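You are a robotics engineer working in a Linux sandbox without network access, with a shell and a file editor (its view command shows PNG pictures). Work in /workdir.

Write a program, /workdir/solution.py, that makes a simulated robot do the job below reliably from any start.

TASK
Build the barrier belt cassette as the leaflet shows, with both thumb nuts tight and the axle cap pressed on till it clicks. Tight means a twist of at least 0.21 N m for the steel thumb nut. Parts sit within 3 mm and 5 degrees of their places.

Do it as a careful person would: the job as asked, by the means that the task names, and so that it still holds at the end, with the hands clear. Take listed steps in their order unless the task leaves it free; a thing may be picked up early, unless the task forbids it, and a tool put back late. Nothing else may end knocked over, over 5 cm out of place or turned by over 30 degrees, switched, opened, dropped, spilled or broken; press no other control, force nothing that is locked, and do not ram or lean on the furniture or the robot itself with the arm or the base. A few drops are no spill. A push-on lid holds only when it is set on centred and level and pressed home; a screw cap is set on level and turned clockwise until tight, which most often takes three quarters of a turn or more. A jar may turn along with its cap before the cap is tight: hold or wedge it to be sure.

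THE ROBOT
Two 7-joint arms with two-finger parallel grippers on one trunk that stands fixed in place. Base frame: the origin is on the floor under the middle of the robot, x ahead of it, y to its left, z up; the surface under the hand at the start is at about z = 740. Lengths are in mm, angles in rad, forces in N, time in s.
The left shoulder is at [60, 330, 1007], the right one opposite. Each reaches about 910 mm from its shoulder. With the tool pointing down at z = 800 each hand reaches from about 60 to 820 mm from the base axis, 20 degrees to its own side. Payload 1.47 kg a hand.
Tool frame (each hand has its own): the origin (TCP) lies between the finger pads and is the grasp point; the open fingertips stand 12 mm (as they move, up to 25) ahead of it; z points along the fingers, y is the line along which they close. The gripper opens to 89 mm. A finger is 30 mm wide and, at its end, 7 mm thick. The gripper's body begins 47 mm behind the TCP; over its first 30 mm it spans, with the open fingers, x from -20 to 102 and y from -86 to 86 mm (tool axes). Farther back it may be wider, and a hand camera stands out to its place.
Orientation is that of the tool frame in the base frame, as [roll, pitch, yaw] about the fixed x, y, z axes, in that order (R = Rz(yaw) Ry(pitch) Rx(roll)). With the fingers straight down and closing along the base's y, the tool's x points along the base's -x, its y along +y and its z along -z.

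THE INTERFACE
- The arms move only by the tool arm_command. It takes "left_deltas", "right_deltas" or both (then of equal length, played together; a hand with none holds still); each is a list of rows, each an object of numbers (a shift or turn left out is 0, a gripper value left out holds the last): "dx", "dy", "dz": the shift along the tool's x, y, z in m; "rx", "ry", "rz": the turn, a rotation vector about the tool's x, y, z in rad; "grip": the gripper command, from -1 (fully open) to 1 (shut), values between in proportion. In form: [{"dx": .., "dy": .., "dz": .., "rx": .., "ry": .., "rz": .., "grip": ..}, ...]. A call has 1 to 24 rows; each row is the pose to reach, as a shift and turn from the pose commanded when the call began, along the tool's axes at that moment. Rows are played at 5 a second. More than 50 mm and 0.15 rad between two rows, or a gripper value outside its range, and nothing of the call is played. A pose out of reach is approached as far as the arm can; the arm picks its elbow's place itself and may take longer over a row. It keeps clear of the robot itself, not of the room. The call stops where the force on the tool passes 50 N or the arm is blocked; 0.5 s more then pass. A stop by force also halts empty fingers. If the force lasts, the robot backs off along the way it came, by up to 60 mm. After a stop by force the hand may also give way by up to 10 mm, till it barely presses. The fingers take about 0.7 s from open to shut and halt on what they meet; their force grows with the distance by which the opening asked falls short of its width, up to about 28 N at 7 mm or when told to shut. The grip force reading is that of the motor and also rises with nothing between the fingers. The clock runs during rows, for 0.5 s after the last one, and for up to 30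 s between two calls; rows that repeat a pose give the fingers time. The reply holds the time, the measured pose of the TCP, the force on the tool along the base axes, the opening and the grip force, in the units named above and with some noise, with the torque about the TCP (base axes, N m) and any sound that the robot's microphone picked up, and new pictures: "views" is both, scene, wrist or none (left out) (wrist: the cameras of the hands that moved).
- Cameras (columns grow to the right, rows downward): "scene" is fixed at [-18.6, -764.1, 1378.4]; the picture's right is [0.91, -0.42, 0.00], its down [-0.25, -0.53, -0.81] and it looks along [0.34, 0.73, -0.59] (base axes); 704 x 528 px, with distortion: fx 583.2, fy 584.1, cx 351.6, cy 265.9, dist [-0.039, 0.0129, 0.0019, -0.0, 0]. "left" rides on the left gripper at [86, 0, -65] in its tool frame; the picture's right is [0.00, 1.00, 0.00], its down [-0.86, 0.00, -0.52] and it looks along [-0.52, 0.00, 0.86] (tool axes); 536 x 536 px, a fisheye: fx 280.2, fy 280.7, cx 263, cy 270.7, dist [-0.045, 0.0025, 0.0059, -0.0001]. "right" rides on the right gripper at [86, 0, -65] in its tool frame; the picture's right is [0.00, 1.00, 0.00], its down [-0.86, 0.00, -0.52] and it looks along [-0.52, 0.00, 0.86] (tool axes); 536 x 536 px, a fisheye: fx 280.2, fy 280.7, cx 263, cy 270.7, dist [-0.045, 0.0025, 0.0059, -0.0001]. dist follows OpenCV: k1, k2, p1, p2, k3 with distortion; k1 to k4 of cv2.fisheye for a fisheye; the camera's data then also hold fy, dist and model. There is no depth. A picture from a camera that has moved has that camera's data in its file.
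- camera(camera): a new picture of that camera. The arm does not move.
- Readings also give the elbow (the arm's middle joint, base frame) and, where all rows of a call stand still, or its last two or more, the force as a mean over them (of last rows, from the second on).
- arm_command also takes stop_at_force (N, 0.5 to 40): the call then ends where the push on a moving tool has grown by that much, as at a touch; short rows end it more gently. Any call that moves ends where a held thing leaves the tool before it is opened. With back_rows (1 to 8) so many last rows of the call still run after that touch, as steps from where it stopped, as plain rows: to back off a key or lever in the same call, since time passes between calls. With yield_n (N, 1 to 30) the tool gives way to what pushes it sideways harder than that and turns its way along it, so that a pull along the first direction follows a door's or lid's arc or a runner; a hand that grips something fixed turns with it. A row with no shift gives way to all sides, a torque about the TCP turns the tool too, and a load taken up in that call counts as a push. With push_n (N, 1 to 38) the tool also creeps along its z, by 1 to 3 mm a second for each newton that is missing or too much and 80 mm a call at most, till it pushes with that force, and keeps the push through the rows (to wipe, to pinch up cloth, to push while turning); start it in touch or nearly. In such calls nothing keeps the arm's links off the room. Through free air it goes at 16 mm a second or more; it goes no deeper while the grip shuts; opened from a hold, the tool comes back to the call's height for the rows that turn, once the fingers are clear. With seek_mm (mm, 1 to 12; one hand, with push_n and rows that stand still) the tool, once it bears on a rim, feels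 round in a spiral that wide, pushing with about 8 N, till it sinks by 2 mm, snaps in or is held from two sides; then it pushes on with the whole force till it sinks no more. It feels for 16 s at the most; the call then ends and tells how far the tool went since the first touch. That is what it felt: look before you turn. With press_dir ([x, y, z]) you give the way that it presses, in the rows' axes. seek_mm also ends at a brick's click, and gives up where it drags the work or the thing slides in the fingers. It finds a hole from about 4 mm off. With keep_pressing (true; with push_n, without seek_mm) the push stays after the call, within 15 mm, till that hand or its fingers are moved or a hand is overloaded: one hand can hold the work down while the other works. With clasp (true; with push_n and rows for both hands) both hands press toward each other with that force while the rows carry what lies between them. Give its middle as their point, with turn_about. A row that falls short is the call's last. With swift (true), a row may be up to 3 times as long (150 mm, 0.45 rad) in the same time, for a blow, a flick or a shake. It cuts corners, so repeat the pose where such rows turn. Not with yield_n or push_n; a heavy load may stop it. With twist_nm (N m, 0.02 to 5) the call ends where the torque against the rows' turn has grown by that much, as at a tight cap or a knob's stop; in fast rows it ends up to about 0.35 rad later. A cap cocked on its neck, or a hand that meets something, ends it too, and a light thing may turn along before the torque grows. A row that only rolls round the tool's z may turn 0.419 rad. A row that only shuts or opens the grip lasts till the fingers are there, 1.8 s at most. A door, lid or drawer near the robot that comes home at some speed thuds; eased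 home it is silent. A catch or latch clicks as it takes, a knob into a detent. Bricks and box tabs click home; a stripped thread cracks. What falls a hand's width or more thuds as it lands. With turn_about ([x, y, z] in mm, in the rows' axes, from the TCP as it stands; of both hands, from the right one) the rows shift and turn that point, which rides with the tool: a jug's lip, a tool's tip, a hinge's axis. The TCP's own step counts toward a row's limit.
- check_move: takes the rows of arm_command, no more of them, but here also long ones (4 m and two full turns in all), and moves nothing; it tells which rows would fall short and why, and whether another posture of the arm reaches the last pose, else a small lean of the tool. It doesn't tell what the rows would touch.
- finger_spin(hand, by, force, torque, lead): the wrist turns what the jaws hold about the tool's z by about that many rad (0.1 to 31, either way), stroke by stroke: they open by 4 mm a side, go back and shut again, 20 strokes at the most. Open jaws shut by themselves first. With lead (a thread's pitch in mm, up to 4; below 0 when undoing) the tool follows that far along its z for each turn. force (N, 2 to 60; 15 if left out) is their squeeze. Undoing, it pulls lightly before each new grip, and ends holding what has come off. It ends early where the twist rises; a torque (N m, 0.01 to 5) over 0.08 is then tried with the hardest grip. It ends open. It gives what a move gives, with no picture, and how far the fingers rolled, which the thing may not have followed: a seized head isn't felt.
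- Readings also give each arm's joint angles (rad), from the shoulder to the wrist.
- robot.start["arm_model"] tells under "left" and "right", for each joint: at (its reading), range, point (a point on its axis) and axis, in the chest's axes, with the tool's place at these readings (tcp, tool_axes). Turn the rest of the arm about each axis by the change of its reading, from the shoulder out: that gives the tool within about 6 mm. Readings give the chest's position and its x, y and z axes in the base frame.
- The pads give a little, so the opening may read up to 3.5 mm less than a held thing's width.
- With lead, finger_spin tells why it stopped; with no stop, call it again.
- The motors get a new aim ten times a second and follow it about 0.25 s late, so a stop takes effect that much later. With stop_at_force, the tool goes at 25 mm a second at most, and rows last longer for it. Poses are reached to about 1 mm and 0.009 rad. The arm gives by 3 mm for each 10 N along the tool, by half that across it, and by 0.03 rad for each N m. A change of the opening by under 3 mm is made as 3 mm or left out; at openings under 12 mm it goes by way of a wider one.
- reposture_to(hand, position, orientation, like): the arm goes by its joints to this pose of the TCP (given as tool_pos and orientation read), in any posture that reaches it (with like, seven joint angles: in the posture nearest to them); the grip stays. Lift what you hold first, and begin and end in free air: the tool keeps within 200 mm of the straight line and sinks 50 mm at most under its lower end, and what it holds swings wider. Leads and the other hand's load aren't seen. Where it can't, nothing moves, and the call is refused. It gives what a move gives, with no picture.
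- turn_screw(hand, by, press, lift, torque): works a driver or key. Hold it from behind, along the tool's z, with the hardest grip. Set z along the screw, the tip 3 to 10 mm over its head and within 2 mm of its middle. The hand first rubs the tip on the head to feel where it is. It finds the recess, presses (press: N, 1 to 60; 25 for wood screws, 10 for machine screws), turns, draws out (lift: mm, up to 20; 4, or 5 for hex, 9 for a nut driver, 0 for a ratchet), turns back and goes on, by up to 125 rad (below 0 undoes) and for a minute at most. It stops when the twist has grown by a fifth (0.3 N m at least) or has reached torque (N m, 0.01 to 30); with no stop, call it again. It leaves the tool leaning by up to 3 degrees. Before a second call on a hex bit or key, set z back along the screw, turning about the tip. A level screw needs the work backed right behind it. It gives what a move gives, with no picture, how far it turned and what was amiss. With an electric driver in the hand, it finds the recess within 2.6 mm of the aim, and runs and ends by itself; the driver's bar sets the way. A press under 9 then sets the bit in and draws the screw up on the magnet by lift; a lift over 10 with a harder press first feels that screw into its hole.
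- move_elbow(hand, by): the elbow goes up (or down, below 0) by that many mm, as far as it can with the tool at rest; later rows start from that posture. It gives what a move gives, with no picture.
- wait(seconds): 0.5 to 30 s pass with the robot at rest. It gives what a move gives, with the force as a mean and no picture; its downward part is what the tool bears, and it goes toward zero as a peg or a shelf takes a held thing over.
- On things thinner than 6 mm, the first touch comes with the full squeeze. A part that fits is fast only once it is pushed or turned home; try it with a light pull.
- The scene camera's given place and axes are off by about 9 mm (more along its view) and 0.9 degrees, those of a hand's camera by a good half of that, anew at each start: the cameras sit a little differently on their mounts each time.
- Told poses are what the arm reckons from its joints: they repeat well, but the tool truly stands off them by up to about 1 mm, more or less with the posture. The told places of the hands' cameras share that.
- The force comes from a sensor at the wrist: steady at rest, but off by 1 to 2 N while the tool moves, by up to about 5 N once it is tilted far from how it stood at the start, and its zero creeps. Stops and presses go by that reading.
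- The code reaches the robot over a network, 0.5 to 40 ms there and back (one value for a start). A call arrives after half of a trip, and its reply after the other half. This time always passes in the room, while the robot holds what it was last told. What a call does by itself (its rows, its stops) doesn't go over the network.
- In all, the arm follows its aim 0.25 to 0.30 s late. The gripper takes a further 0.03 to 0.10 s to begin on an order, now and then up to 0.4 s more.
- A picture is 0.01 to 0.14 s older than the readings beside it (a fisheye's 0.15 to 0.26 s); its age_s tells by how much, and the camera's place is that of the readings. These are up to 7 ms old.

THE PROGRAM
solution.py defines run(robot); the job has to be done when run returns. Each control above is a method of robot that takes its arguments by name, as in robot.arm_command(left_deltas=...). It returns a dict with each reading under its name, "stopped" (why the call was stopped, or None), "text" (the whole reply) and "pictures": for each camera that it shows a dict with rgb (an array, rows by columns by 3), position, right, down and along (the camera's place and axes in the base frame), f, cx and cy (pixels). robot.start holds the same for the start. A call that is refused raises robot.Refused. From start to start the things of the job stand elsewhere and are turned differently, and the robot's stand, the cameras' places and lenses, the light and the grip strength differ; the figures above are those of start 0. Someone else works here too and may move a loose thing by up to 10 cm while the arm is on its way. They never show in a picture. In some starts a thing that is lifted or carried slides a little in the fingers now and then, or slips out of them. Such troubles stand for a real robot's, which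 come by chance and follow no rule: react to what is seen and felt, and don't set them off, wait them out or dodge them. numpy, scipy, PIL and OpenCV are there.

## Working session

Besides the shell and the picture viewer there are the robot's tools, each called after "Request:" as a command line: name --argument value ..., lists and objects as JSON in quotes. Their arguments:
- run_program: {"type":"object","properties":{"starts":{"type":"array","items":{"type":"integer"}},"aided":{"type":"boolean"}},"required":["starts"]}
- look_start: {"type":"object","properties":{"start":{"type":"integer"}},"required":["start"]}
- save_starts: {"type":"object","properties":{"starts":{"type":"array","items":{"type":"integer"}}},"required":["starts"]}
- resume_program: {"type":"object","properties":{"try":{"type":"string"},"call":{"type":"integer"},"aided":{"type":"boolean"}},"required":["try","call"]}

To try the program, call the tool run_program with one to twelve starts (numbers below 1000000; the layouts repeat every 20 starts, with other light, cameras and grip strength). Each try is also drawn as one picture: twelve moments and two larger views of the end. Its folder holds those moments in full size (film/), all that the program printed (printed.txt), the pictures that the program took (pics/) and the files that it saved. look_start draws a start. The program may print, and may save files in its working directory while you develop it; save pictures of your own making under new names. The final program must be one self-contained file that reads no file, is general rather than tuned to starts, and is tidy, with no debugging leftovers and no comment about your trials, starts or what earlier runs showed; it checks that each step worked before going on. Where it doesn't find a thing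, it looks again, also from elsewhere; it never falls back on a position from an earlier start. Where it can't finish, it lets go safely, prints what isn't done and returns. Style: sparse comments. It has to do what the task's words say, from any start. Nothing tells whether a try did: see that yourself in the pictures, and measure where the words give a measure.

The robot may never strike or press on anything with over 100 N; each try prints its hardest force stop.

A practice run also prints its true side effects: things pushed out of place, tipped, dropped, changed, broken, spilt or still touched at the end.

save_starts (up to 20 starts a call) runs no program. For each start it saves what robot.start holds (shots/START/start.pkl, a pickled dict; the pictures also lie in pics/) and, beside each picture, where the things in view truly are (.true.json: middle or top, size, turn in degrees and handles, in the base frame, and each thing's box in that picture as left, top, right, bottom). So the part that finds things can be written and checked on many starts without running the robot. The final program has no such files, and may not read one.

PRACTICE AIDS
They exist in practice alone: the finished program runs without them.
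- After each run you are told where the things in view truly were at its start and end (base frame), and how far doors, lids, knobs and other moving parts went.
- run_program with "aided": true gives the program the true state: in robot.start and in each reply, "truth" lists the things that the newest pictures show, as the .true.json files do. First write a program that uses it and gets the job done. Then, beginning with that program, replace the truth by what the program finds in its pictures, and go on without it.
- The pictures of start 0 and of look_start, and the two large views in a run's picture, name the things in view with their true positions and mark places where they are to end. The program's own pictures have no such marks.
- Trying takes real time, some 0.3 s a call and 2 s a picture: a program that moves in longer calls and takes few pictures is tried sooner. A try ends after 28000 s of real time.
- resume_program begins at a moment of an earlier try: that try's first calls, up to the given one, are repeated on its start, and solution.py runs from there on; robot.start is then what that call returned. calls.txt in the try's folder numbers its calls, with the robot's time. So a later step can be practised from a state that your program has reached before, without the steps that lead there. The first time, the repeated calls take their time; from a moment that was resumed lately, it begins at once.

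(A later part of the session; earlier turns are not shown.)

```bash
cd /workdir && cat src/a_core.py src/b_shapes.py
```

```text
"""Builds the barrier belt cassette in the order of its leaflet.

Lengths are in mm and heights count from the table top. Poses are 4 x 4 matrices.
"""
from collections import namedtuple
from dataclasses import dataclass, field
from functools import cached_property
from itertools import product

import cv2
import numpy as np
from scipy import ndimage
from scipy.spatial import cKDTree
from scipy.spatial.transform import Rotation

TABLE_Z = 740.0
FULL_GAP = 88.8
TURN = 2 * np.pi
deg = np.radians


class Failed(Exception):
    """A step did not work."""


# Poses

def shift(x=0.0, y=0.0, z=0.0):
    pose = np.eye(4)
    pose[:3, 3] = x, y, z
    return pose


def spin(x=0.0, y=0.0, z=0.0):
    pose = np.eye(4)
    pose[:3, :3] = cv2.Rodrigues(np.array([x, y, z], float))[0]
    return pose


def nudge(six):
    return shift(*six[:3]) @ spin(*six[3:6])


def six_of(pose):
    return np.r_[pose[:3, 3], Rotation.from_matrix(pose[:3, :3]).as_rotvec()]


def inverse(pose):
    return np.linalg.inv(pose)


def carry(pose, points):
    return np.asarray(points, float) @ pose[:3, :3].T + pose[:3, 3]


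def flat(x, y, yaw=0.0, z=0.0):
    return shift(x, y, z) @ spin(z=yaw)


def yaw_of(pose):
    return np.arctan2(-pose[0, 1], pose[1, 1])


def apart(a, b):
    return float(np.hypot(*(a[:2, 3] - b[:2, 3])))


def raised(pose, by):
    return shift(z=by) @ pose


def at_height(pose, z):
    return raised(pose, z - pose[2, 3])


DOWN = spin(y=np.pi)


def upright(tool, z):
    return flat(*tool[:2, 3], yaw_of(tool), z) @ DOWN


def righting(up):
    """The least turn that makes a direction point up."""
    axis = np.cross(up, (0, 0, 1))
    return spin(*axis * np.arccos(np.clip(up[2], -1, 1)) / np.linalg.norm(axis)) if axis.any() else DOWN if up[2] < 0 else np.eye(4)


def camera_over(x, y, yaw, height):
    """The upright tool pose that puts the hand camera above a point."""
    return flat(x, y, yaw, height - 65) @ DOWN @ shift(x=-86)


def tip_reach(gap):
    """How far the fingertips stand ahead of the TCP."""
    return np.sqrt(55 ** 2 - (gap / 2 - 9) ** 2) - 30


# Shapes

Solid = namedtuple('Solid', 'x y low high half_x half_y round')


def post(radius, high, low=0.0, x=0.0, y=0.0):
    return Solid(x, y, low, high, radius, radius, True)


def block(half_x, half_y, high, low=0.0, x=0.0, y=0.0):
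    return Solid(x, y, low, high, half_x, half_y, False)


def ring(radius, z, count=16, x=0.0, y=0.0):
    """Edge points round a level circle, as rows of place and direction."""
    angle = (np.arange(count) + 0.5) * TURN / count
    cos, sin = np.cos(angle), np.sin(angle)
    return np.c_[x + radius * cos, y + radius * sin, np.full(count, z), -sin, cos, np.zeros(count)]


def line(start, end, count):
    start, way = np.array(start, float), np.subtract(end, start)
    share = (np.arange(count)[:, None] + 1) / (count + 1)
    return np.c_[start + share * way, np.tile(way / np.linalg.norm(way), (count, 1))]


def frame(half_x, half_y, z, count_x, count_y, x=0.0, y=0.0):
    corners = [(x + a * half_x, y + b * half_y, z) for a, b in ((-1, -1), (1, -1), (1, 1), (-1, 1), (-1, -1))]
    return np.vstack([line(corners[i], corners[i + 1], (count_x, count_y)[i % 2]) for i in range(4)])


def move_edges(pose, edges):
    return np.c_[carry(pose, edges[:, :3]), edges[:, 3:] @ pose[:3, :3].T]


@dataclass
class Shape:
    """A thing in its own frame: its bulk, its edges, its round flanks, and the colours on and around it."""
    solids: list
    rims: list
    flanks: list = field(default_factory=list)
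    spots: list = field(default_factory=list)
    ground: list = field(default_factory=list)

    def __add__(self, other):
        return Shape(self.solids + other.solids, self.rims + other.rims, self.flanks + other.flanks,
                     self.spots + other.spots, self.ground + other.ground)

    def moved(self, pose):
        """Its bulk and edges after a shift and quarter turns about z."""
        def move(solid):
            x, y, low = carry(pose, (solid.x, solid.y, solid.low))
            halves = np.abs(pose[:2, :2]) @ (solid.half_x, solid.half_y)
            return Solid(x, y, low, solid.high + pose[2, 3], *halves, solid.round)
        return Shape([move(solid) for solid in self.solids], [move_edges(pose, rim) for rim in self.rims],
                     [move(solid) for solid in self.flanks])

    @property
    def height(self):
        return max(solid.high for solid in self.solids)

    def skin(self, pitch):
        """Points on its sides and tops."""
        points = []
        for x, y, low, high, half_x, half_y, is_round in self.solids:
            for scale, bottom in ((1, low), (0.5, high), (0, high)):
                a, b = scale * half_x + 0.01, scale * half_y + 0.01
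                for z in np.linspace(high, bottom, int(np.ceil((high - bottom) / pitch)) + 1):
                    points.append(ring(a, z, 4 * int(2 * a / pitch) + 4, x, y) if is_round else
                                  frame(a, b, z, int(2.5 * a / pitch) + 1, int(2.5 * b / pitch) + 1, x, y))
        return np.vstack(points)[:, :3]

    @cached_property
    def cloud(self):
        return self.skin(8)

    def edges(self, eye):
        edges = list(self.rims)
        for solid in self.flanks:
            x, y = eye[0] - solid.x, eye[1] - solid.y
            spread = np.arccos(min(1, solid.half_x / np.hypot(x, y)))
            for angle in np.arctan2(y, x) + np.array([-spread, spread]):
                at = solid.x + solid.half_x * np.cos(angle), solid.y + solid.half_x * np.sin(angle)
                edges.append(line((*at, solid.low), (*at, solid.high), int((solid.high - solid.low) / 11) + 2))
        return np.vstack(edges)


class Outlined(Shape):
    """A shape whose faces look too much alike to show the edges between them."""

    def edges(self, eye):
        edges = super().edges(eye)
        rays = edges[:, :3] - eye
        aside = np.cross(edges[:, 3:], rays)
        aside *= 0.6 / np.linalg.norm(aside, axis=1, keepdims=True)
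        inner = np.all([blocked(edges[:, :3] + rays + side * aside, eye, self.solids, 0) for side in (-1, 1)], 0)
        return edges[~inner]


def blocked(points, eye, solids, margin=-0.15):
    """Which points the solids hide from the eye."""
    rays = eye - points
    rays = np.where(np.abs(rays) < 1e-6, 1e-6, rays)
    hidden = np.zeros(len(points), bool)
    for solid in solids:
        low = np.array([solid.x - solid.half_x, solid.y - solid.half_y, solid.low]) - margin
        high = np.array([solid.x + solid.half_x, solid.y + solid.half_y, solid.high]) + margin
        a, b = (low - points) / rays, (high - points) / rays
        enter, leave = np.minimum(a, b).max(1).clip(0), np.maximum(a, b).min(1).clip(None, 1)
        if solid.round:
            offset, level = points[:, :2] - (solid.x, solid.y), rays[:, :2]
            nearest = np.clip(-(offset * level).sum(1) / (level ** 2).sum(1), enter, np.maximum(enter, leave))
            leave[np.linalg.norm(offset + nearest[:, None] * level, axis=1) > solid.half_x + margin] = -1
        hidden |= leave > enter
    return hidden


def gripper(gap):
    """The hand as boxes in the tool frame; the last two are the camera and its stalk."""
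    tip, half = tip_reach(gap), gap / 2
    boxes = [block(24, 50.5, -47, -62, x=4), block(26, 50.5, -62, -80, x=3), block(29, 50.5, -80, -100, x=2),
             block(38, 50, -100, -260), block(12, 14, -82, -120, x=-42)]
    for side in (-1, 1):
        boxes += [block(15, 3.5, tip, tip - 42, y=side * (half + 3.5)),
                  block(8, 3, tip - 7, tip - 42, y=side * (half + 10)),
                  block(14, 8, tip - 42, tip - 54, y=side * (half + 11)),
                  block(7, 10, tip - 46, tip - 60, y=side * (half + 24)),
                  block(7, 19, tip - 60, tip - 96, y=side * (min(half, 34) + 33))]
    return boxes + [block(17, 14, -60, -100, x=88), block(22, 6, -85, -125, x=52)]


def hand_corners(gap):
    return np.array([corner for x, y, low, high, half_x, half_y, _ in gripper(gap)
                     for corner in product((x - half_x, x + half_x), (y - half_y, y + half_y), (low, high))])


def depth_in(solids, points):
    """How deep each point lies in the solids; below zero, how far it is from them."""
    depth = np.full(len(points), -50.0)
    for x, y, low, high, half_x, half_y, is_round in solids:
        out = np.abs(points - (x, y, (low + high) / 2))
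        if is_round:
            out[:, :2] = np.hypot(out[:, 0], out[:, 1])[:, None] * (1, 0)
        out -= half_x, half_y, (high - low) / 2
        depth = np.maximum(depth, -np.linalg.norm(out.clip(0), axis=1) - out.max(1).clip(None, 0))
    return depth


def clearance(tool, gap, points):
    """How far the hand at a pose stays from points; below zero if it meets them."""
    local = carry(inverse(tool), points)
    return -depth_in(gripper(gap), local[np.hypot(local[:, 0] - 20, local[:, 1]) < 130]).max(initial=-50)


def disc(radius, bore, height, colour):
    shape = Shape([post(radius, height)], [ring(radius, height, 12 + 4 * int(radius / 4))],
                  spots=[(colour, ring(0.6 * radius + 0.3 * bore, height, 8))],
                  ground=[('table', ring(radius + 9, height, 12))])
    return shape + Shape([], [ring(bore, height, 12)], spots=[('dark', ring(1, height, 3))]) if bore else shape


def tube(radius, height, colour):
    return Shape([post(radius, height)], [ring(radius, height), ring(4.45, height, 12)], [post(radius, height)],
                 [(colour, ring(0.5 * radius + 2.3, height, 8)), ('dark', ring(2, height, 4))])


def slab(half_x, half_y, height, counts, foot, spots, ground, style=Shape):
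    """A box that stands sunk up to the height of its foot."""
    corners = [(a * half_x, b * half_y) for a in (-1, 1) for b in (-1, 1)]
    rims = [frame(half_x, half_y, height, *counts), frame(half_x, half_y, foot, counts[0], 0 if foot else counts[1])]
    rims += [line((*at, foot), (*at, height), int(height / 15) + 2) for at in corners]
    return style([block(half_x, half_y, height)], rims, spots=spots, ground=ground)


def barrel(radius, high, low=0.0, bore=0.0, ends=None):
    rims = [ring(radius, z, 12 + 4 * int(radius / 4)) for z in (low, high)]
    rims += [ring(bore, z, 10) for z in (ends or (low, high)) if bore]
    return Shape([post(radius, high, low)], rims, [post(radius, high, low)])


def brick(half_x, half_y, height, counts):
    shape = slab(half_x, half_y, height, counts, 0, [], [], Outlined)
    shape.rims += [line((a * half_x, b * half_y, 0), (a * half_x, b * half_y, height), 3) for a in (-1, 1) for b in (-1, 1)]
    return shape


PLATE = 12.0
CORNERS = [(49, 49), (-49, -49), (49, -49), (-49, 49)]
STUDS = CORNERS[2:]
PINS = [(11, -51), (-11, -51)]
SLOTS = [flat(-52.3, 0, np.pi / 2), flat(0, 52.3), flat(52.3, 0, np.pi / 2)]
AXLE_TOP, ROD_TOP, STUD_TOP, PIN_TOP, SLOT_TOP, POCKET_TOP = 138.0, 114.0, 126.0, 96.0, 24.0, 15.0
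STAND_TOP = 26.0


def base_shape():
    rods = [(0, 0, AXLE_TOP)] + [(x, y, STUD_TOP if (x, y) in STUDS else ROD_TOP) for x, y in CORNERS]
    shape = Shape([block(59, 59, PLATE - 1)], [frame(59, 59, PLATE - 1, 16, 16)],
                  spots=[('grey', frame(38, 38, PLATE, 3, 3))], ground=[('table', frame(70, 70, 0, 3, 3))])
    for x, y, top in rods + [(x, y, PIN_TOP) for x, y in PINS]:
        shape += Shape([post(4, top - 2, PLATE, x, y)], [ring(2.9 if top == STUD_TOP else 2.2, top, 8, x, y)],
                       [post(3.9, top - 14, PLATE, x, y)])
    for slot in SLOTS:
        shape += Shape([block(40, 4.2, SLOT_TOP)], [frame(37.3, 2.45, SLOT_TOP, 8, 1)]).moved(slot)
        shape.spots.append(('dark', move_edges(slot, line((-37, 0, SLOT_TOP), (37, 0, SLOT_TOP), 6))))
    return shape + Shape([], [frame(7.6, 11.6, POCKET_TOP - 0.5, 2, 4, x) for x in (-25, 25)])


SHAPES = {
    'base': base_shape(),
    'pad': slab(5.7, 9.8, 13.5, (5, 9), 0, [('brown', frame(4, 8, 13, 1, 3)), ('brown', frame(3, 7, 4, 1, 3))],
                [('table', ring(22, 7, 12))], Outlined),
    'bush': disc(11.9, 4.4, 14, 'grey'),
    'drum': disc(26.7, 4.7, 13.5, 'yellow'),
    'spool': disc(26.9, 4.3, 50.3, 'red') + Shape([], [ring(11.4, 50.3), ring(9, 50.3)],
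                                                  spots=[('red', ring(22, 2, 8))]),
    'nut': disc(14.5, 4.1, 16.6, 'grey'),
    'cap': disc(10.8, 0, 15, 'red') + Shape([post(8.3, 17)], [ring(10.8, 0, 20)], spots=[('red', ring(7, 2, 8))]),
    'roller': tube(8.3, 88, 'yellow'),
    'pillar': tube(7.7, 93.5, 'grey'),
    'panel': slab(36.7, 1.9, 92, (12, 5), 12, [('dark', line((-41, 0, z), (41, 0, z), 9)) for z in (91, 55, 20)],
                  [('brown', frame(30, 14, 0, 4, 0))]),
    'lid': Shape([block(60, 60, 6), post(15.7, 20)],
                 [frame(60, 60, 6, 12, 12), ring(15.7, 20), ring(4.85, 20, 12)]
                 + [ring(4.9, 6, 8, x, y) for x, y in CORNERS],
                 spots=[('blue', frame(45, 45, 6, 3, 3))], ground=[('table', frame(70, 70, 0, 3, 3))]),
}
HELD_SHAPES = {**SHAPES, 'panel': SHAPES['panel'] + Shape([], [frame(36.7, 1.9, 0, 0, 7)])}

# The parts as they look from any side; the first solid is the one to grip.
WHOLE_SHAPES = {
    'pad': brick(5.7, 9.8, 13.5, (4, 6)),
    'bush': barrel(11.9, 14, bore=4.4),
    'drum': barrel(26.8, 13.5, bore=4.7),
    'spool': barrel(27.3, 50.3, bore=11.4),
    'nut': barrel(14.5, 16.6, 6, 4.1, (0, 16.6)) + Shape([post(8, 6)], [ring(8, 0, 10)], [post(8, 6)]),
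    'cap': barrel(10.8, 15.5, bore=4.2, ends=(0,)),
    'roller': barrel(8.3, 88, bore=4.45),
    'pillar': barrel(7.7, 93.5, bore=4.45),
    'panel': brick(36.7, 1.9, 92, (9, 0)),
    'lid': Shape(SHAPES['lid'].solids[::-1], SHAPES['lid'].rims),
}
```

```bash
cd /workdir && cat src/e_job.py | head -420
```

```text
# The job

TRAVEL, HIGH = 165.0, 260.0
OPEN, LET_GO = 10.0, 6.0
SURVEY = {'right': [(380, -470), (560, -400), (560, -150), (380, -150)], 'left': [(380, 300), (560, 300), (470, 100)]}
FEEL = [(0, 0)] + [tuple(point[:2]) for radius in (0.9, 1.8) for point in ring(radius, 0, 4)]
TAPS = [(0, 0), (0, 0), (0.6, 0), (-0.6, 0), (0, 0.6), (0, -0.6), (1.2, 0), (-1.2, 0)] + FEEL[1:5]


class Stuck(Exception):
    """The job can't go on."""


def turns_of(pose, kind):
    count = KINDS[kind].turns
    return [pose @ spin(z=turn * TURN / count) for turn in range(count)]


def leeway(room):
    """A rating of the hand's room."""
    return np.interp(room, (-5, -3, 0, 1, 5), (-1000, -200, -60, -20, 0))


@dataclass
class Move:
    """One part on its way. Seat is in the base's frame, held is the part's pose in the tool's,
    rest is how the part is to stand if it is set down, and push is its shift if it is only pushed."""
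    arm: Arm
    thing: Thing
    hold: Hold
    step: Step = None
    seat: np.ndarray = None
    rest: np.ndarray = field(default_factory=shift)
    held: np.ndarray = None
    push: np.ndarray = None

    @property
    def tool(self):
        return self.thing.pose @ self.hold.tool

    @property
    def holding(self):
        return self.held is not None and abs(self.arm.gap - self.hold.width) < 2.5


class Job:
    def __init__(self, robot):
        readings = dict(robot.start)
        self.arms = [Arm(robot, side, readings) for side in ('right', 'left')]
        self.bench, self.busy, self.misses = Bench(), None, []

    def use(self, arm):
        if self.busy not in (None, arm):
            self.busy.rise(HIGH)
            self.busy.park()
        self.busy = arm

    # Looking round

    def scan(self, arm):
        self.use(arm)
        views = []
        for x, y in SURVEY[arm.side]:
            arm.swing(camera_over(x, y, -arm.sign * TURN / 4, 375))
            views.append(arm.look())
        return views

    def orbit(self, arm, centre, radius, height):
        """Views of a place from all round."""
        poses = [camera_over(*centre[:2, 3], arm.bearing(centre) + deg(roll), height - lower) @ shift(x=radius)
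                 for roll, lower in ((60, 0), (140, 35), (220, 0), (300, 35))[::arm.sign]]
        arm.swing(poses[0])
        views = []
        for pose in poses:
            if arm.go(pose) or not views:
                views.append(arm.look())
        return views

    def vantage(self, arm, pose):
        """The place nearest to a pose over which an arm can turn its hand freely."""
        tall = self.bench.clutter[self.bench.clutter[:, 2] > 170, :2]
        for share in np.linspace(0, 1, 16):
            spot = shift(*pose[:2, 3] * (1 - share) + share * np.array([420, 150 * arm.sign]))
            if not arm.strain(spot @ DOWN) and 270 < arm.reach(spot @ DOWN) < 590 and np.hypot(*(tall - spot[:2, 3]).T).min() > 145:
                break
        return spot

    def survey(self):
        bench, views, close = self.bench, [], []
        for arm in self.arms:
            arm.park()
        for arm in self.arms:
            wide = self.scan(arm)
            if bench.base is None:
                finds = [candidates(view, bench.built, shift(440, -50), 250, np.arange(72) * TURN / 72, 3, 1)[0]
                         for view in wide]
                bench.base = max(finds, key=lambda find: find[1])[0]
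            around = self.orbit(arm, bench.base, 20, 300)
            bench.base, support = calibrate(around, wide, bench.built, bench.base)
            log('calibrated', arm.side, six_of(arm.mount) * (1, 1, 1, 100, 100, 100), bench.base, support)  #DEV
            if support < 0.5:
                raise Stuck('the base was not found')
            views, close = views + wide, close + around
        bench.register(views)
        bench.map_clutter(views + close)
        for arm in self.arms:
            arm.wall = np.percentile(arm.sign * CELLS[bench.table & (CELLS[..., 0] < 400), 1], 99)
            while arm.aside < 530 and np.hypot(*(bench.clutter[:, :2] - (400, (arm.aside + 25) * arm.sign)).T).min() > 90:
                arm.aside += 25

    def look_round(self, place):
        """Views of a place from all round, by the arm that gets nearest."""
        arm = min(self.arms, key=lambda arm: apart(self.vantage(arm, place), place) - 30 * (arm is self.busy))
        self.use(arm)
        arm.rise(HIGH)
        arm.set_gap(FULL_GAP)
        centre = self.vantage(arm, place)
        views = self.orbit(arm, centre, 115, 325)
        nearest = min(views, key=lambda view: apart(view.eye, self.bench.base))
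        if apart(nearest.eye, self.bench.base) < 130:
            self.bench.follow_base(nearest)
        return views, centre

    def find(self, kind, place, views, centre):
        """Searches for a missing part from where it was last, and on over the whole table."""
        bench, best = self.bench, Thing(kind, place)
        spots = CELLS[bench.table & (CELLS[..., 0] < 700)]
        while True:
            thing = search(views, kind, centre, 230, bench.known(), bench.table)
            if thing.merit > 0.3 and apart(thing.pose, centre) > 70:
                thing = search(self.look_round(thing.pose)[0], kind, thing.pose, 80, bench.known(), bench.table, [thing.pose])
            log('  found', kind, carry(thing.pose, middle_of(thing.shape)), 'up', thing.pose[:3, 2], thing.merit, np.round(getattr(thing, 'info', 0), 2))  #DEV
            best = max(best, thing, key=lambda thing: thing.merit)
            spots = spots[np.minimum(np.hypot(*(spots - centre[:2, 3]).T), np.hypot(*(spots - place[:2, 3]).T) + 50) > 190]
            if best.merit > 0.62 or not len(spots):
                break
            nearest = spots[np.hypot(*(spots - best.pose[:2, 3]).T).argmin()]
            place = shift(*spots[np.hypot(*(spots - nearest).T) < 200].mean(0))
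            views, centre = self.look_round(place)
        if best.merit < 0.42:
            raise Stuck(f'the {kind} is nowhere on the table')
        bench.things.append(best)
        return best

    # Planning

    def drawback(self, arm, tool):
        """What speaks against a tool pose, grips that have missed there included."""
        return arm.awkwardness(tool) + sum(10 + 60 * (other is arm and np.abs(tool - miss)[:3, :3].max() < 0.4)
                                           for other, miss in self.misses if apart(tool, miss) < 25)

    def best_turn(self, arm, poses, hold, play, others):
        """Of poses in which a part looks the same, the one that suits the hand best, and its rating."""
        def rating(pose):
            tool = pose @ hold.tool
            return self.bench.room(tool, (hold.width, hold.width + play), others) - self.drawback(arm, tool)
        return max(((rating(pose), pose) for pose in poses), key=lambda pair: pair[0])

    def next_steps(self):
        """The two pads go in either order."""
        return [step for step in self.bench.todo if step.hold] or self.bench.todo[:1]

    def plan(self):
        """The best choice of arm, part and hold for the next step."""
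        bench, plans = self.bench, []
        for arm, step in product(self.arms, self.next_steps()):
            seats = turns_of(bench.base @ step.seat, step.kind)[:1 if step.hold else None]
            for hold in [step.hold] if step.hold else KINDS[step.kind].holds:
                at_seat, seat = self.best_turn(arm, seats, hold, LET_GO, [] if step.hold else [(bench.built, bench.base)])
                for thing in bench.stock(step.kind):
                    near = [(shape, pose) for shape, pose in bench.known(thing) if apart(pose, thing.pose) < 220]
                    at_part, pose = self.best_turn(arm, turns_of(thing.pose, step.kind), hold, OPEN, near)
                    rating = 2 * at_seat + at_part + 5 * (arm is self.busy) - 0.3 * max(0, -arm.sign * pose[1, 3] - 20)
                    plans.append((rating, pose, Move(arm, thing, hold, step, inverse(bench.base) @ seat)))
        rating, pose, move = max(plans, key=lambda plan: plan[0])
        move.thing.pose = pose
        return move

    def cramped(self, move):
        """Whether the usual hold has no room, or has missed twice."""
        room = clearance(move.tool, move.hold.width + OPEN, self.bench.obstacles(move.thing))
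        log('  room', room)  #DEV
        return room < 1 or sum(apart(move.tool, miss) < 25 for _, miss in self.misses) > 1

    def handiest(self, tool):
        return min(self.arms, key=lambda arm: self.drawback(arm, tool) - 3 * (arm is self.busy))

    def plan_rescue(self, thing):
        """The best way to take or push a part that lies wrong or has no room."""
        others, own = self.bench.obstacles(thing), carry(thing.pose, WHOLE_SHAPES[thing.kind].skin(4))
        others = others[np.hypot(*(others[:, :2] - thing.pose[:2, 3]).T) < 350]
        best, bar = None, -300
        for rating, tool, width, rest in regrips(thing):
            arm = self.handiest(tool)
            rating -= self.drawback(arm, tool)
            if rating <= bar or clearance(tool, width + PLAY, own) < 0.5:
                continue
            rating += leeway(min(clearance(tool, gap, others) for gap in (width, width + PLAY)))
            move = Move(arm, thing, Hold(inverse(thing.pose) @ tool, width), rest=rest)
            if rating > bar and thing.kind == 'panel':
                rating += min(0, self.plan_set_down(move, inverse(move.hold.tool))[0])
            if rating > bar:
                best, bar = move, rating
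        for rating, tool, push in sorted(shoves(thing, self.bench), key=lambda shove: -shove[0]) if bar < 20 else []:
            arm = self.handiest(tool)
            rating -= self.drawback(arm, tool)
            if rating > bar and rating + leeway(clearance(tool, 0, others)) > bar:
                rating += leeway(min(clearance(shift(*share * push) @ tool, 0, others) for share in np.linspace(0, 1, 8)))
                if rating > bar:
                    best, bar = Move(arm, thing, Hold(inverse(thing.pose) @ tool, 0), push=push), rating
        if best is None:
            raise Stuck(f'the {thing.kind} lies where the hand cannot get at it')
        log('  rescue', best.arm.side, bar, best.tool, 'tilt', np.degrees(np.arctan2(best.tool[2, 0], -best.tool[2, 2])), 'width', best.hold.width, 'rest', best.rest[2, :3], 'push', best.push, 'room', clearance(best.tool, best.hold.width + PLAY * (best.push is None), others))  #DEV
        return best

    def plan_set_down(self, move, held):
        """The rating and pose of the best place for a part: a free spot, or for an upright panel a slot of the stand."""
        bench, arm, thing = self.bench, move.arm, move.thing
        stands = move.rest[2, 2] > 0.99 or move.rest[2, 2] < -0.99 and thing.kind not in ONE_WAY_UP
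        rest = move.rest
        places = [(0, slot) for slot in bench.free_slots(thing) if thing.kind == 'panel' and stands]
        if places:
            rest = np.eye(4) if rest[2, 2] > 0 else flipped(thing.shape, np.eye(4))
        else:
            spots, room = bench.free_spots(thing)
            ratings = np.minimum(room, 80) / 2 - 40 - np.abs(np.hypot(*(spots - arm.shoulder).T) - 430) / 10
            ratings -= np.hypot(*(spots - arm.pose[:2, 3]).T) / 30 + np.maximum(0, -arm.sign * spots[:, 1]) / 10
            for _ in range(14):
                spot = spots[ratings.argmax()]
                places += [(ratings.max(), flat(*spot, yaw)) for yaw in np.arange(12) * TURN / 12]
                ratings[np.hypot(*(spots - spot).T) < 50] -= 100
        others, later = bench.obstacles(thing), [] if stands else regrips(Thing(thing.kind, rest))[:48:8]
        best = -np.inf, None
        for rating, place in places:
            tool = place @ rest @ inverse(held)
            rating -= arm.awkwardness(tool)
            if rating > best[0]:
                rating += leeway(clearance(tool, move.hold.width + PLAY, others) / 3)
            if rating > best[0] and later:
                rating += max(regrip.rating - later[0].rating - min(arm.awkwardness(place @ regrip.tool) for arm in self.arms)
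                              + leeway(clearance(place @ regrip.tool, regrip.width + PLAY, others) / 3) for regrip in later)
            best = max(best, (rating, place @ rest), key=lambda pair: pair[0])
        return best

    # Picking up and setting down

    def close_on(self, move, tool):
        """Shuts the fingers on a part and lifts it."""
        arm = move.arm
        arm.set_gap(0)
        move.held = nudge(six_of(inverse(arm.pose) @ tool) * (1, 0, 1, 0, 1, 0)) @ inverse(move.hold.tool)
        log('  gripped', arm.gap, arm.read('contact_force'))  #DEV
        if not move.step and arm.gap > 0.6 * move.hold.width:
            move.hold = move.hold._replace(width=arm.gap)
        if not move.holding:
            raise Failed('the grip missed')
        foot = lowest(move.thing.shape, move.thing.pose)
        if move.step:
            lifted = arm.go(raised(arm.aim, 30), step=10) and arm.go(raised(tool, TRAVEL - foot))
        else:
            lifted = arm.go(raised(arm.aim, TRAVEL - foot), step=5, stop_at_force=15)
        if not (lifted and move.holding):
            raise Failed('it did not come up')

    def pick(self, move):
        arm, hold, thing = move.arm, move.hold, move.thing
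        self.use(arm)
        arm.rise(TRAVEL + 45)
        arm.swing(at_height(move.tool, TRAVEL + 45))
        arm.set_gap(hold.width + OPEN)
        reach_in = thing.shape.height - hold.tool[2, 3] + tip_reach(hold.width)
        if not self.bench.follow(thing, arm.look()):
            raise Failed('it is no longer there')
        if not arm.go(raised(move.tool, reach_in + 14), step=10, stop_at_force=6):
            raise Failed('the way to it is blocked')
        if not self.bench.follow(thing, arm.look()):
            raise Failed('it is no longer there')
        if not arm.go(raised(move.tool, reach_in + 5), move.tool, step=4, stop_at_force=5):
            raise Failed('the fingers met something')
        self.close_on(move, move.tool)

    def come_over(self, arm, tool):
        """Goes high above a tool pose, turning the hand while it is upright."""
        return arm.go(upright(arm.aim, HIGH), upright(tool, HIGH), at_height(tool, HIGH))

    def reach_for(self, move, gap):
        """Brings the fingers down to a part that lies anyhow."""
        arm, tool = move.arm, move.tool
        self.use(arm)
        arm.rise(HIGH)
        arm.swing(upright(tool, HIGH))
        arm.set_gap(gap)
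        if not (self.come_over(arm, tool) and arm.go(raised(tool, 12), step=10, stop_at_force=6)):
            raise Failed('the way to it is blocked')
        arm.look()  #DEV
        if not arm.go(tool, step=2, stop_at_force=5):
            if arm.pose[2, 3] > tool[2, 3] + 3:
                raise Failed('the fingers met something')
            arm.go(raised(arm.aim, 1.2))

    def shove(self, move):
        """Pushes a part along with shut fingers, and returns where it should be."""
        arm = move.arm
        self.reach_for(move, 0)
        start = arm.aim
        arm.go(shift(*move.push) @ start, step=4, stop_at_force=4)
        way = arm.pose[:3, 3] - start[:3, 3]
        log('  pushed', way, arm.read('contact_force'))  #DEV
        arm.look()  #DEV
        arm.go(shift(*-4 * move.push / np.linalg.norm(move.push)) @ arm.aim)
        arm.go(at_height(arm.aim, TRAVEL), step=5, stop_at_force=8)
        self.misses.append((arm, move.tool))
        return shift(*way) @ move.thing.pose

    def move_over(self, move):
        self.reach_for(move, move.hold.width + PLAY)
        self.close_on(move, move.tool)
        return self.set_down(move)

    def set_down(self, move):
        """Stands a held part on the table or in the stand, and returns where."""
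        arm, bench = move.arm, self.bench
        rating, pose = self.plan_set_down(move, move.held)
        log('  set down', rating, pose, pose @ inverse(move.held))  #DEV
        if not (self.come_over(arm, pose @ inverse(move.held)) and move.holding):
            raise Failed('it did not get to a free place')
        arm.look()  #DEV
        if lowest(move.thing.shape, pose) > 1:
            if pose[2, 2] < 0:
                pose, move.held = flipped(move.thing.shape, pose), flipped(move.thing.shape, move.held)
            move.held = bench.follow_held(arm.look(), 'panel', move.held)
            move.seat = inverse(bench.base) @ pose
            self.feed_on(move, STAND_TOP)
        else:
            tool = pose @ inverse(move.held)
            tool = raised(tool, max(0, -carry(tool, hand_corners(move.hold.width))[:, 2].min()))
            if arm.go(raised(tool, 14), step=10, stop_at_force=5):
                arm.go(raised(tool, -3), step=1.5, stop_at_force=3)
            log('  touched', arm.pose[2, 3] - tool[2, 3], arm.force)  #DEV
        if not move.holding:
            raise Failed('it slipped')
        arm.look()  #DEV
        self.let_go(move, PLAY)
        return pose

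    def let_go(self, move, play=LET_GO):
        arm = move.arm
        move.held = None
        arm.set_gap(min(FULL_GAP, max(arm.gap, move.hold.width + play)))
        if not arm.go(at_height(arm.aim, max(AXLE_TOP + 45, arm.aim[2, 3] + 40)), step=5, stop_at_force=8):
            raise Failed('the hand caught on something')

    # Fitting

    def over_seat(self, move, height, x=0.0, y=0.0):
        """The tool's pose with the part's foot at a height over its seat, and off it along the tool's x and y."""
        tool = self.bench.base @ at_height(move.seat, height) @ inverse(move.held)
        return shift(*upright(tool, 0)[:3, :2] @ (x, y)) @ tool

    def level(self, move):
        """The height of the held part's foot."""
        return (inverse(self.bench.base) @ move.arm.pose @ move.held)[2, 3]

    def take_aim(self, move):
        """Looks straight down on the cassette, with the part held beside it."""
        arm, bench, kind = move.arm, self.bench, move.step.kind
        goal = self.over_seat(move, TRAVEL)
        spot = goal.copy()
        spot[:2, 3] = (flat(*bench.base[:2, 3], yaw_of(goal)) @ shift(x=95 if kind == 'lid' else 80))[:2, 3]
        if not arm.go(arm.rolled(spot, arm.roll(goal))) or not move.holding:
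            raise Failed('it did not get to the cassette')
        view = arm.look()
        move.held = bench.follow_held(view, kind, move.held)
        if not bench.follow_base(view, [(SHAPES[kind], view.hand @ move.held)]):
            raise Failed('the base is out of sight')

    def descend(self, move, height, aside=0.0):
        arm = move.arm
        if not (arm.go(self.over_seat(move, TRAVEL, aside), self.over_seat(move, AXLE_TOP + 12, aside))
                and arm.go(self.over_seat(move, height, aside), step=5, stop_at_force=5)):
            raise Failed('the way down is blocked')

    def tap_in(self, move):
        """Taps a pad down till it finds its pocket, lightly so that it doesn't turn in the fingers."""
        arm, rim = move.arm, move.step.entry
        self.descend(move, rim + 15, aside=-3)
        free = arm.torque
        if not arm.go(self.over_seat(move, rim + 9, -1.5), self.over_seat(move, rim + 4), step=3, stop_at_force=6):
            raise Failed('the way down is blocked')
        for x, y in TAPS:
            arm.go(self.over_seat(move, rim + 8, x, y), self.over_seat(move, rim + 4, x, y))
            if not move.holding:
                raise Failed('it slipped')
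            arm.resync()
            view = arm.look()
            self.bench.follow_seat(view, move.seat, [(SHAPES['pad'], view.hand @ move.held)])
            hover, rubbing = arm.force, (arm.torque - free)[1]
            if abs(rubbing) > 0.12:
                # Lean the palm away from the rod that it rubs on.
                move.held = move.held @ spin(*move.hold.tool[:3, 1] * deg(-0.4) * np.sign(rubbing))
            rows = [self.over_seat(move, rim + 1.2, x, y)]
            for depth in (1.2, 2.4, 3.6):
                arm.play(rows + [self.over_seat(move, rim - depth, x, y)] * 2)
                rows = []
                if not move.holding:
                    raise Failed('it slipped')
                if hover[2] - arm.force[2] > 2:
                    break
            log('  tap', x, y, depth, self.level(move), rubbing, 'F', arm.force - hover)  #DEV
            if self.level(move) < rim - 1.3:
                return
        raise Failed('it does not go in')

    def feed_on(self, move, entry):
        """Sets a part on its rod or into its slot, feeling round if it sticks, and lets it down."""
        arm, kind = move.arm, move.thing.kind
        shallow = kind in ('nut', 'cap')
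        self.descend(move, entry + 10)
```

```bash
cd /workdir && sed -n 420,600p src/e_job.py; cat src/dev.py
```

```text
        self.descend(move, entry + 10)
        for x, y in FEEL:
            arm.go(self.over_seat(move, max(entry, min(self.level(move), entry + 7)) + 3, x, y))
            free = arm.go(self.over_seat(move, entry - (4 if shallow else 7), x, y), step=1.5, stop_at_force=7)
            log('  enter', x, y, free, self.level(move), arm.force, arm.read('torque'))  #DEV
            if not move.holding:
                raise Failed('it slipped')
            if self.level(move) < entry - (0.8 if shallow else 3.5):
                break
        else:
            raise Failed('it does not go in')
        # The palm must stay above the axle, so the lowest rings slide the rest of the way, as does a part that binds.
        bottom = max(move.seat[2, 3] - 2, AXLE_TOP + 5 - 47 - move.hold.tool[2, 3] if kind in ('bush', 'drum') else 0)
        if free and not shallow and arm.go(self.over_seat(move, min(bottom + 8, entry - 7), x, y), step=5, stop_at_force=8):
            arm.go(self.over_seat(move, bottom, x, y), step=1.5, stop_at_force=6)
        log('  lowered', self.level(move), bottom, arm.force)  #DEV
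        if kind == 'lid' and self.level(move) > STUD_TOP - 3:
            raise Failed('it rests on the studs')

    def lift_out(self, move):
        if move.holding and lowest(move.thing.shape, move.arm.pose @ move.held) < TRAVEL - 5:
            move.arm.go(raised(move.arm.aim, TRAVEL - self.level(move)), step=5, stop_at_force=15)

    def insert(self, move):
        for last in (False, True):
            try:
                self.take_aim(move)
                return self.tap_in(move) if move.step.kind == 'pad' else self.feed_on(move, move.step.entry)
            except Failed as trouble:
                log('  trouble', trouble, move.arm.pose, move.arm.gap, move.arm.force)  #DEV
                if last or not move.holding:
                    raise
                self.lift_out(move)

    def tighten(self, move):
        arm = move.arm
        for _ in range(6):
            reply = arm.call('finger_spin', hand=arm.side, by=31, force=15, torque=0.27, lead=1.25)
            arm.resync()
            log('  spun', inverse(self.bench.base) @ arm.pose @ move.held, arm.gap)  #DEV
            if 'torque asked' in reply['text']:
                return
        raise Failed('it does not get tight')

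    def press(self, move):
        """Presses the cap with shut fingers till it clicks."""
        arm, top = move.arm, self.bench.base @ move.seat
        move.held = None
        arm.set_gap(move.hold.width + LET_GO)
        hover = upright(top @ move.hold.tool, top[2, 3] + move.thing.shape.height + tip_reach(0) + 14)
        for _ in range(3):
            arm.go(hover)
            arm.set_gap(0)
            arm.go(raised(hover, -16), step=2, stop_at_force=4)
            log('  touch', arm.pose)  #DEV
            arm.play([arm.aim] * 14, push_n=38)
            heard = arm.readings['text']
            log('  pressed', arm.pose, arm.read('contact_force'))  #DEV
            arm.go(raised(arm.aim, 50))
            arm.resync()
            log('  off', arm.pose, arm.read('contact_force'))  #DEV
            if 'snap' in heard or 'click' in heard:
                return
        raise Failed('it does not click')

    def fit_part(self, move):
        self.pick(move)
        self.insert(move)
        if move.step.kind == 'nut':
            self.tighten(move)
        if move.step.kind == 'cap':
            self.press(move)
        self.let_go(move)
        view = move.arm.look()
        self.bench.follow_base(view, [(move.thing.shape, self.bench.base @ move.step.seat)])
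        if not self.bench.seated(move.step, view):
            raise Failed('it is not in its place')

    # Putting things right

    def back_off(self, move):
        """Frees the hand after a failure. Returns about where the part is now."""
        arm, place = move.arm, move.thing.pose if move.held is None else move.arm.pose
        if move.held is None:
            self.misses.append((arm, move.tool))
        try:
            if move.holding and move.step:
                self.lift_out(move)
                return self.set_down(move)
            if move.holding:
                arm.go(at_height(arm.aim, 10), step=5, stop_at_force=4)
            self.let_go(move, PLAY)
        except Failed as trouble:
            log('  back off', trouble, arm.pose, arm.gap)  #DEV
            move.held, place = None, arm.pose
            arm.set_gap(min(FULL_GAP, move.hold.width + PLAY))
            arm.go(at_height(arm.aim, HIGH), step=5, stop_at_force=20)
        return place

    def next_move(self, kind, place):
        """What to do next for a kind of part; nothing if the missing one has fallen into its seat."""
        bench = self.bench
        if bench.lacks(kind):
            views, centre = self.look_round(place)
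            for step in self.next_steps() if kind not in ('nut', 'cap') else []:
                if sum(apart(view.eye, bench.base) < 200 and bench.seated(step, view) for view in views) > 1:
                    return bench.tick_off(step)
            thing = self.find(kind, place, views, centre)
            if not thing.ready:
                return self.plan_rescue(thing)
        move = self.plan()
        return self.plan_rescue(move.thing) if self.cramped(move) else move

    def do_next(self):
        bench, self.misses = self.bench, []
        kind = bench.todo[0].kind
        place = next((thing.pose for thing in bench.stock(kind)), bench.base)
        for _ in range(12):
            move = self.next_move(kind, place)
            if move is None:
                return
            log(len(STEPS) - len(bench.todo), kind, move.step and move.step.seat[:2, 3], move.arm.side, move.thing.pose, move.arm.readings['time_s'])  #DEV
            try:
                if move.step:
                    self.fit_part(move)
                    return bench.tick_off(move.step)
                place = self.move_over(move) if move.push is None else self.shove(move)
            except Failed as trouble:
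                log('  TROUBLE', trouble, move.arm.pose, move.arm.gap, move.arm.read('contact_force'))  #DEV
                move.arm.look()  #DEV
                place = self.back_off(move)
            finally:
                bench.forget(move.thing)
        raise Stuck(f'the {kind} does not go into its place')

    def clear_away(self):
        for arm in sorted(self.arms, key=lambda arm: arm is not self.busy):
            arm.rise(HIGH)
            arm.park()


def run(robot):
    job = Job(robot)
    try:
        job.survey()
        while job.bench.todo:
            job.do_next()
    except (Failed, Stuck) as trouble:
        print(f'Stopped: {trouble}. Not fitted: {", ".join(step.kind for step in job.bench.todo)}.')
    job.clear_away()


import pickle, base64, zlib, traceback
np.set_printoptions(precision=2, suppress=True, linewidth=200)
CALLS = [0]


def log(*items):
    out = []
    for i in items:
        if isinstance(i, np.ndarray) and i.shape == (4, 4):
            out.append('(%.1f %.1f %.1f @%.1f)' % (*i[:3, 3], np.degrees(yaw_of(i))))
        elif isinstance(i, (float, np.floating)):
            out.append('%.2f' % i)
        else:
            out.append(str(i))
    with open('log.txt', 'a') as f:
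        f.write('[%d] ' % CALLS[0] + ' '.join(out) + '\n')


_call, _view = Arm.call, View.__init__


def call(self, name, **arguments):
    CALLS[0] += 1
    reply = _call(self, name, **arguments)
    import re
    with open('texts.txt', 'a') as f:
        f.write(''.join(re.sub(r'-?[0-9.]+', '#', l)[:200] + '\n' for l in reply['text'].split('\n') if not l.startswith(('left_', 'right_', 'chest', 'time_s', 'head pan')) and name != 'camera'))
    if name == 'camera' and reply.get('truth'):
        with open('truth.txt', 'a') as f:
            f.write(repr((CALLS[0], reply['truth'])) + '\n')
    if name != 'camera':
        text = ' '.join(l for l in reply['text'].split('\n') if not l.startswith(('left_', 'right_', 'chest', 'time_s', 'head pan', 'stops so far')) and 'joints allow' not in l and 'by as much as was asked; the comm' not in l)
        if text.strip(): log('    >', name, text[:300].replace('; the commanded pose is now the measured one', ''))
    for t in reply.get('truth') or []:
        if np.linalg.norm(np.subtract(t['centre'], self.read('tool_pos'))) < 80 and self.pose[2, 3] > 150 and t['foot_top_z'][0] > 860: log('    true', t['name'], t['centre'], t['foot_top_z'], 'yaw', t['yaw'], 'tilt', t['tilt'])
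    with open('trace.txt', 'a') as f:
        f.write('%d %s %s t%.1f %s gap %.1f F %s T %s %s\n' % (CALLS[0], self.side, name, self.readings['time_s'], self.pose[:3, 3], self.gap, self.read('contact_force'), self.read('torque'), self.read('joint angles')))
    return reply


def view(self, picture, arm):
    with open('views.txt', 'a') as f:
        f.write(repr((CALLS[0], arm.side, arm.gap, arm.pose.tolist(), arm.mount.tolist())) + '\n')
    _view(self, picture, arm)


Arm.call, View.__init__ = call, view


def dump(job):
    b = job.bench
    state = dict(calls=CALLS[0], mounts=[(a.mount, a.aside, a.wall) for a in job.arms], busy=job.arms.index(job.busy), base=b.base,
                 done=len(STEPS) - len(b.todo), left=[i for i, t in enumerate(STEPS) if any(t is u for u in b.todo)], things=[(t.kind, t.pose, t.merit) for t in b.things], clutter=b.clutter.astype(np.int16), table=b.table, stands=[([tuple(x) for x in sh.solids], p) for sh, p in b.stands])
    pickle.dump(state, open('state%02d.pkl' % state['done'], 'wb'))


def load(job, text):
    s, b = pickle.loads(zlib.decompress(base64.b64decode(text))), job.bench
    CALLS[0] = s['calls']
    for a, m in zip(job.arms, s['mounts']):
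        a.mount, a.aside, a.wall = (*m, 450)[:3]
    job.busy, b.base, b.clutter = job.arms[s['busy']], s['base'], s['clutter'].astype(float)
    b.table, b.stands = s['table'], [(Shape([Solid(*x) for x in sh], []), p) for sh, p in s['stands']]
    b.things = [Thing(*t) for t in s['things']]
    b.todo = [STEPS[i] for i in s['left']]
    for i, step in enumerate(STEPS):
        if i not in s['left']:
            b.built += SHAPES[step.kind].moved(step.seat)


_aim, PLANNED = Job.take_aim, {}


def take_aim(self, move):
    done, arm = len(STEPS) - len(self.bench.todo), move.arm
    if done in PLANNED:
        goal = self.over_seat(move, TRAVEL)
        spot = goal.copy()
        spot[:2, 3] = (flat(*self.bench.base[:2, 3], yaw_of(goal)) @ shift(x=80))[:2, 3]
        spot = arm.rolled(spot, arm.roll(goal))
        poses = arm.path(arm.aim, spot, 20) + arm.path(spot, goal, 40)
        arm.play(poses[:1 + int(PLANNED.pop(done) * len(poses))])
        log('  DROP', move.thing.kind, arm.pose, inverse(self.bench.base) @ arm.pose)
        arm.set_gap(move.hold.width + 5)
        arm.set_gap(0)
        raise Failed('dropped')
    _aim(self, move)


Job.take_aim = take_aim


def run(robot):
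    job = Job(robot)
    if DROPS != '0':
        count, span = DROPS.split('@')
        rng = np.random.default_rng(int(np.sum(robot.start['pictures']['scene']['rgb'])) if robot.start.get('pictures') else 1)
        PLANNED.update({int(i): rng.uniform() for i in rng.choice(eval(span), int(count), replace=False)})
    try:
        if STATES and robot.start['time_s'] > 5:
            load(job, STATES[min(STATES, key=lambda t: abs(t - robot.start['time_s']))])
        else:
            job.survey()
        first = len(STEPS) - len(job.bench.todo)
        while True:
            dump(job)
            done = len(STEPS) - len(job.bench.todo)
            if not job.bench.todo or done >= (UNTIL if UNTIL > 0 else first - UNTIL):
                break
            job.do_next()
        job.clear_away()
    except Exception:
        log(traceback.format_exc()[-700:])
        print('FAILED')
```

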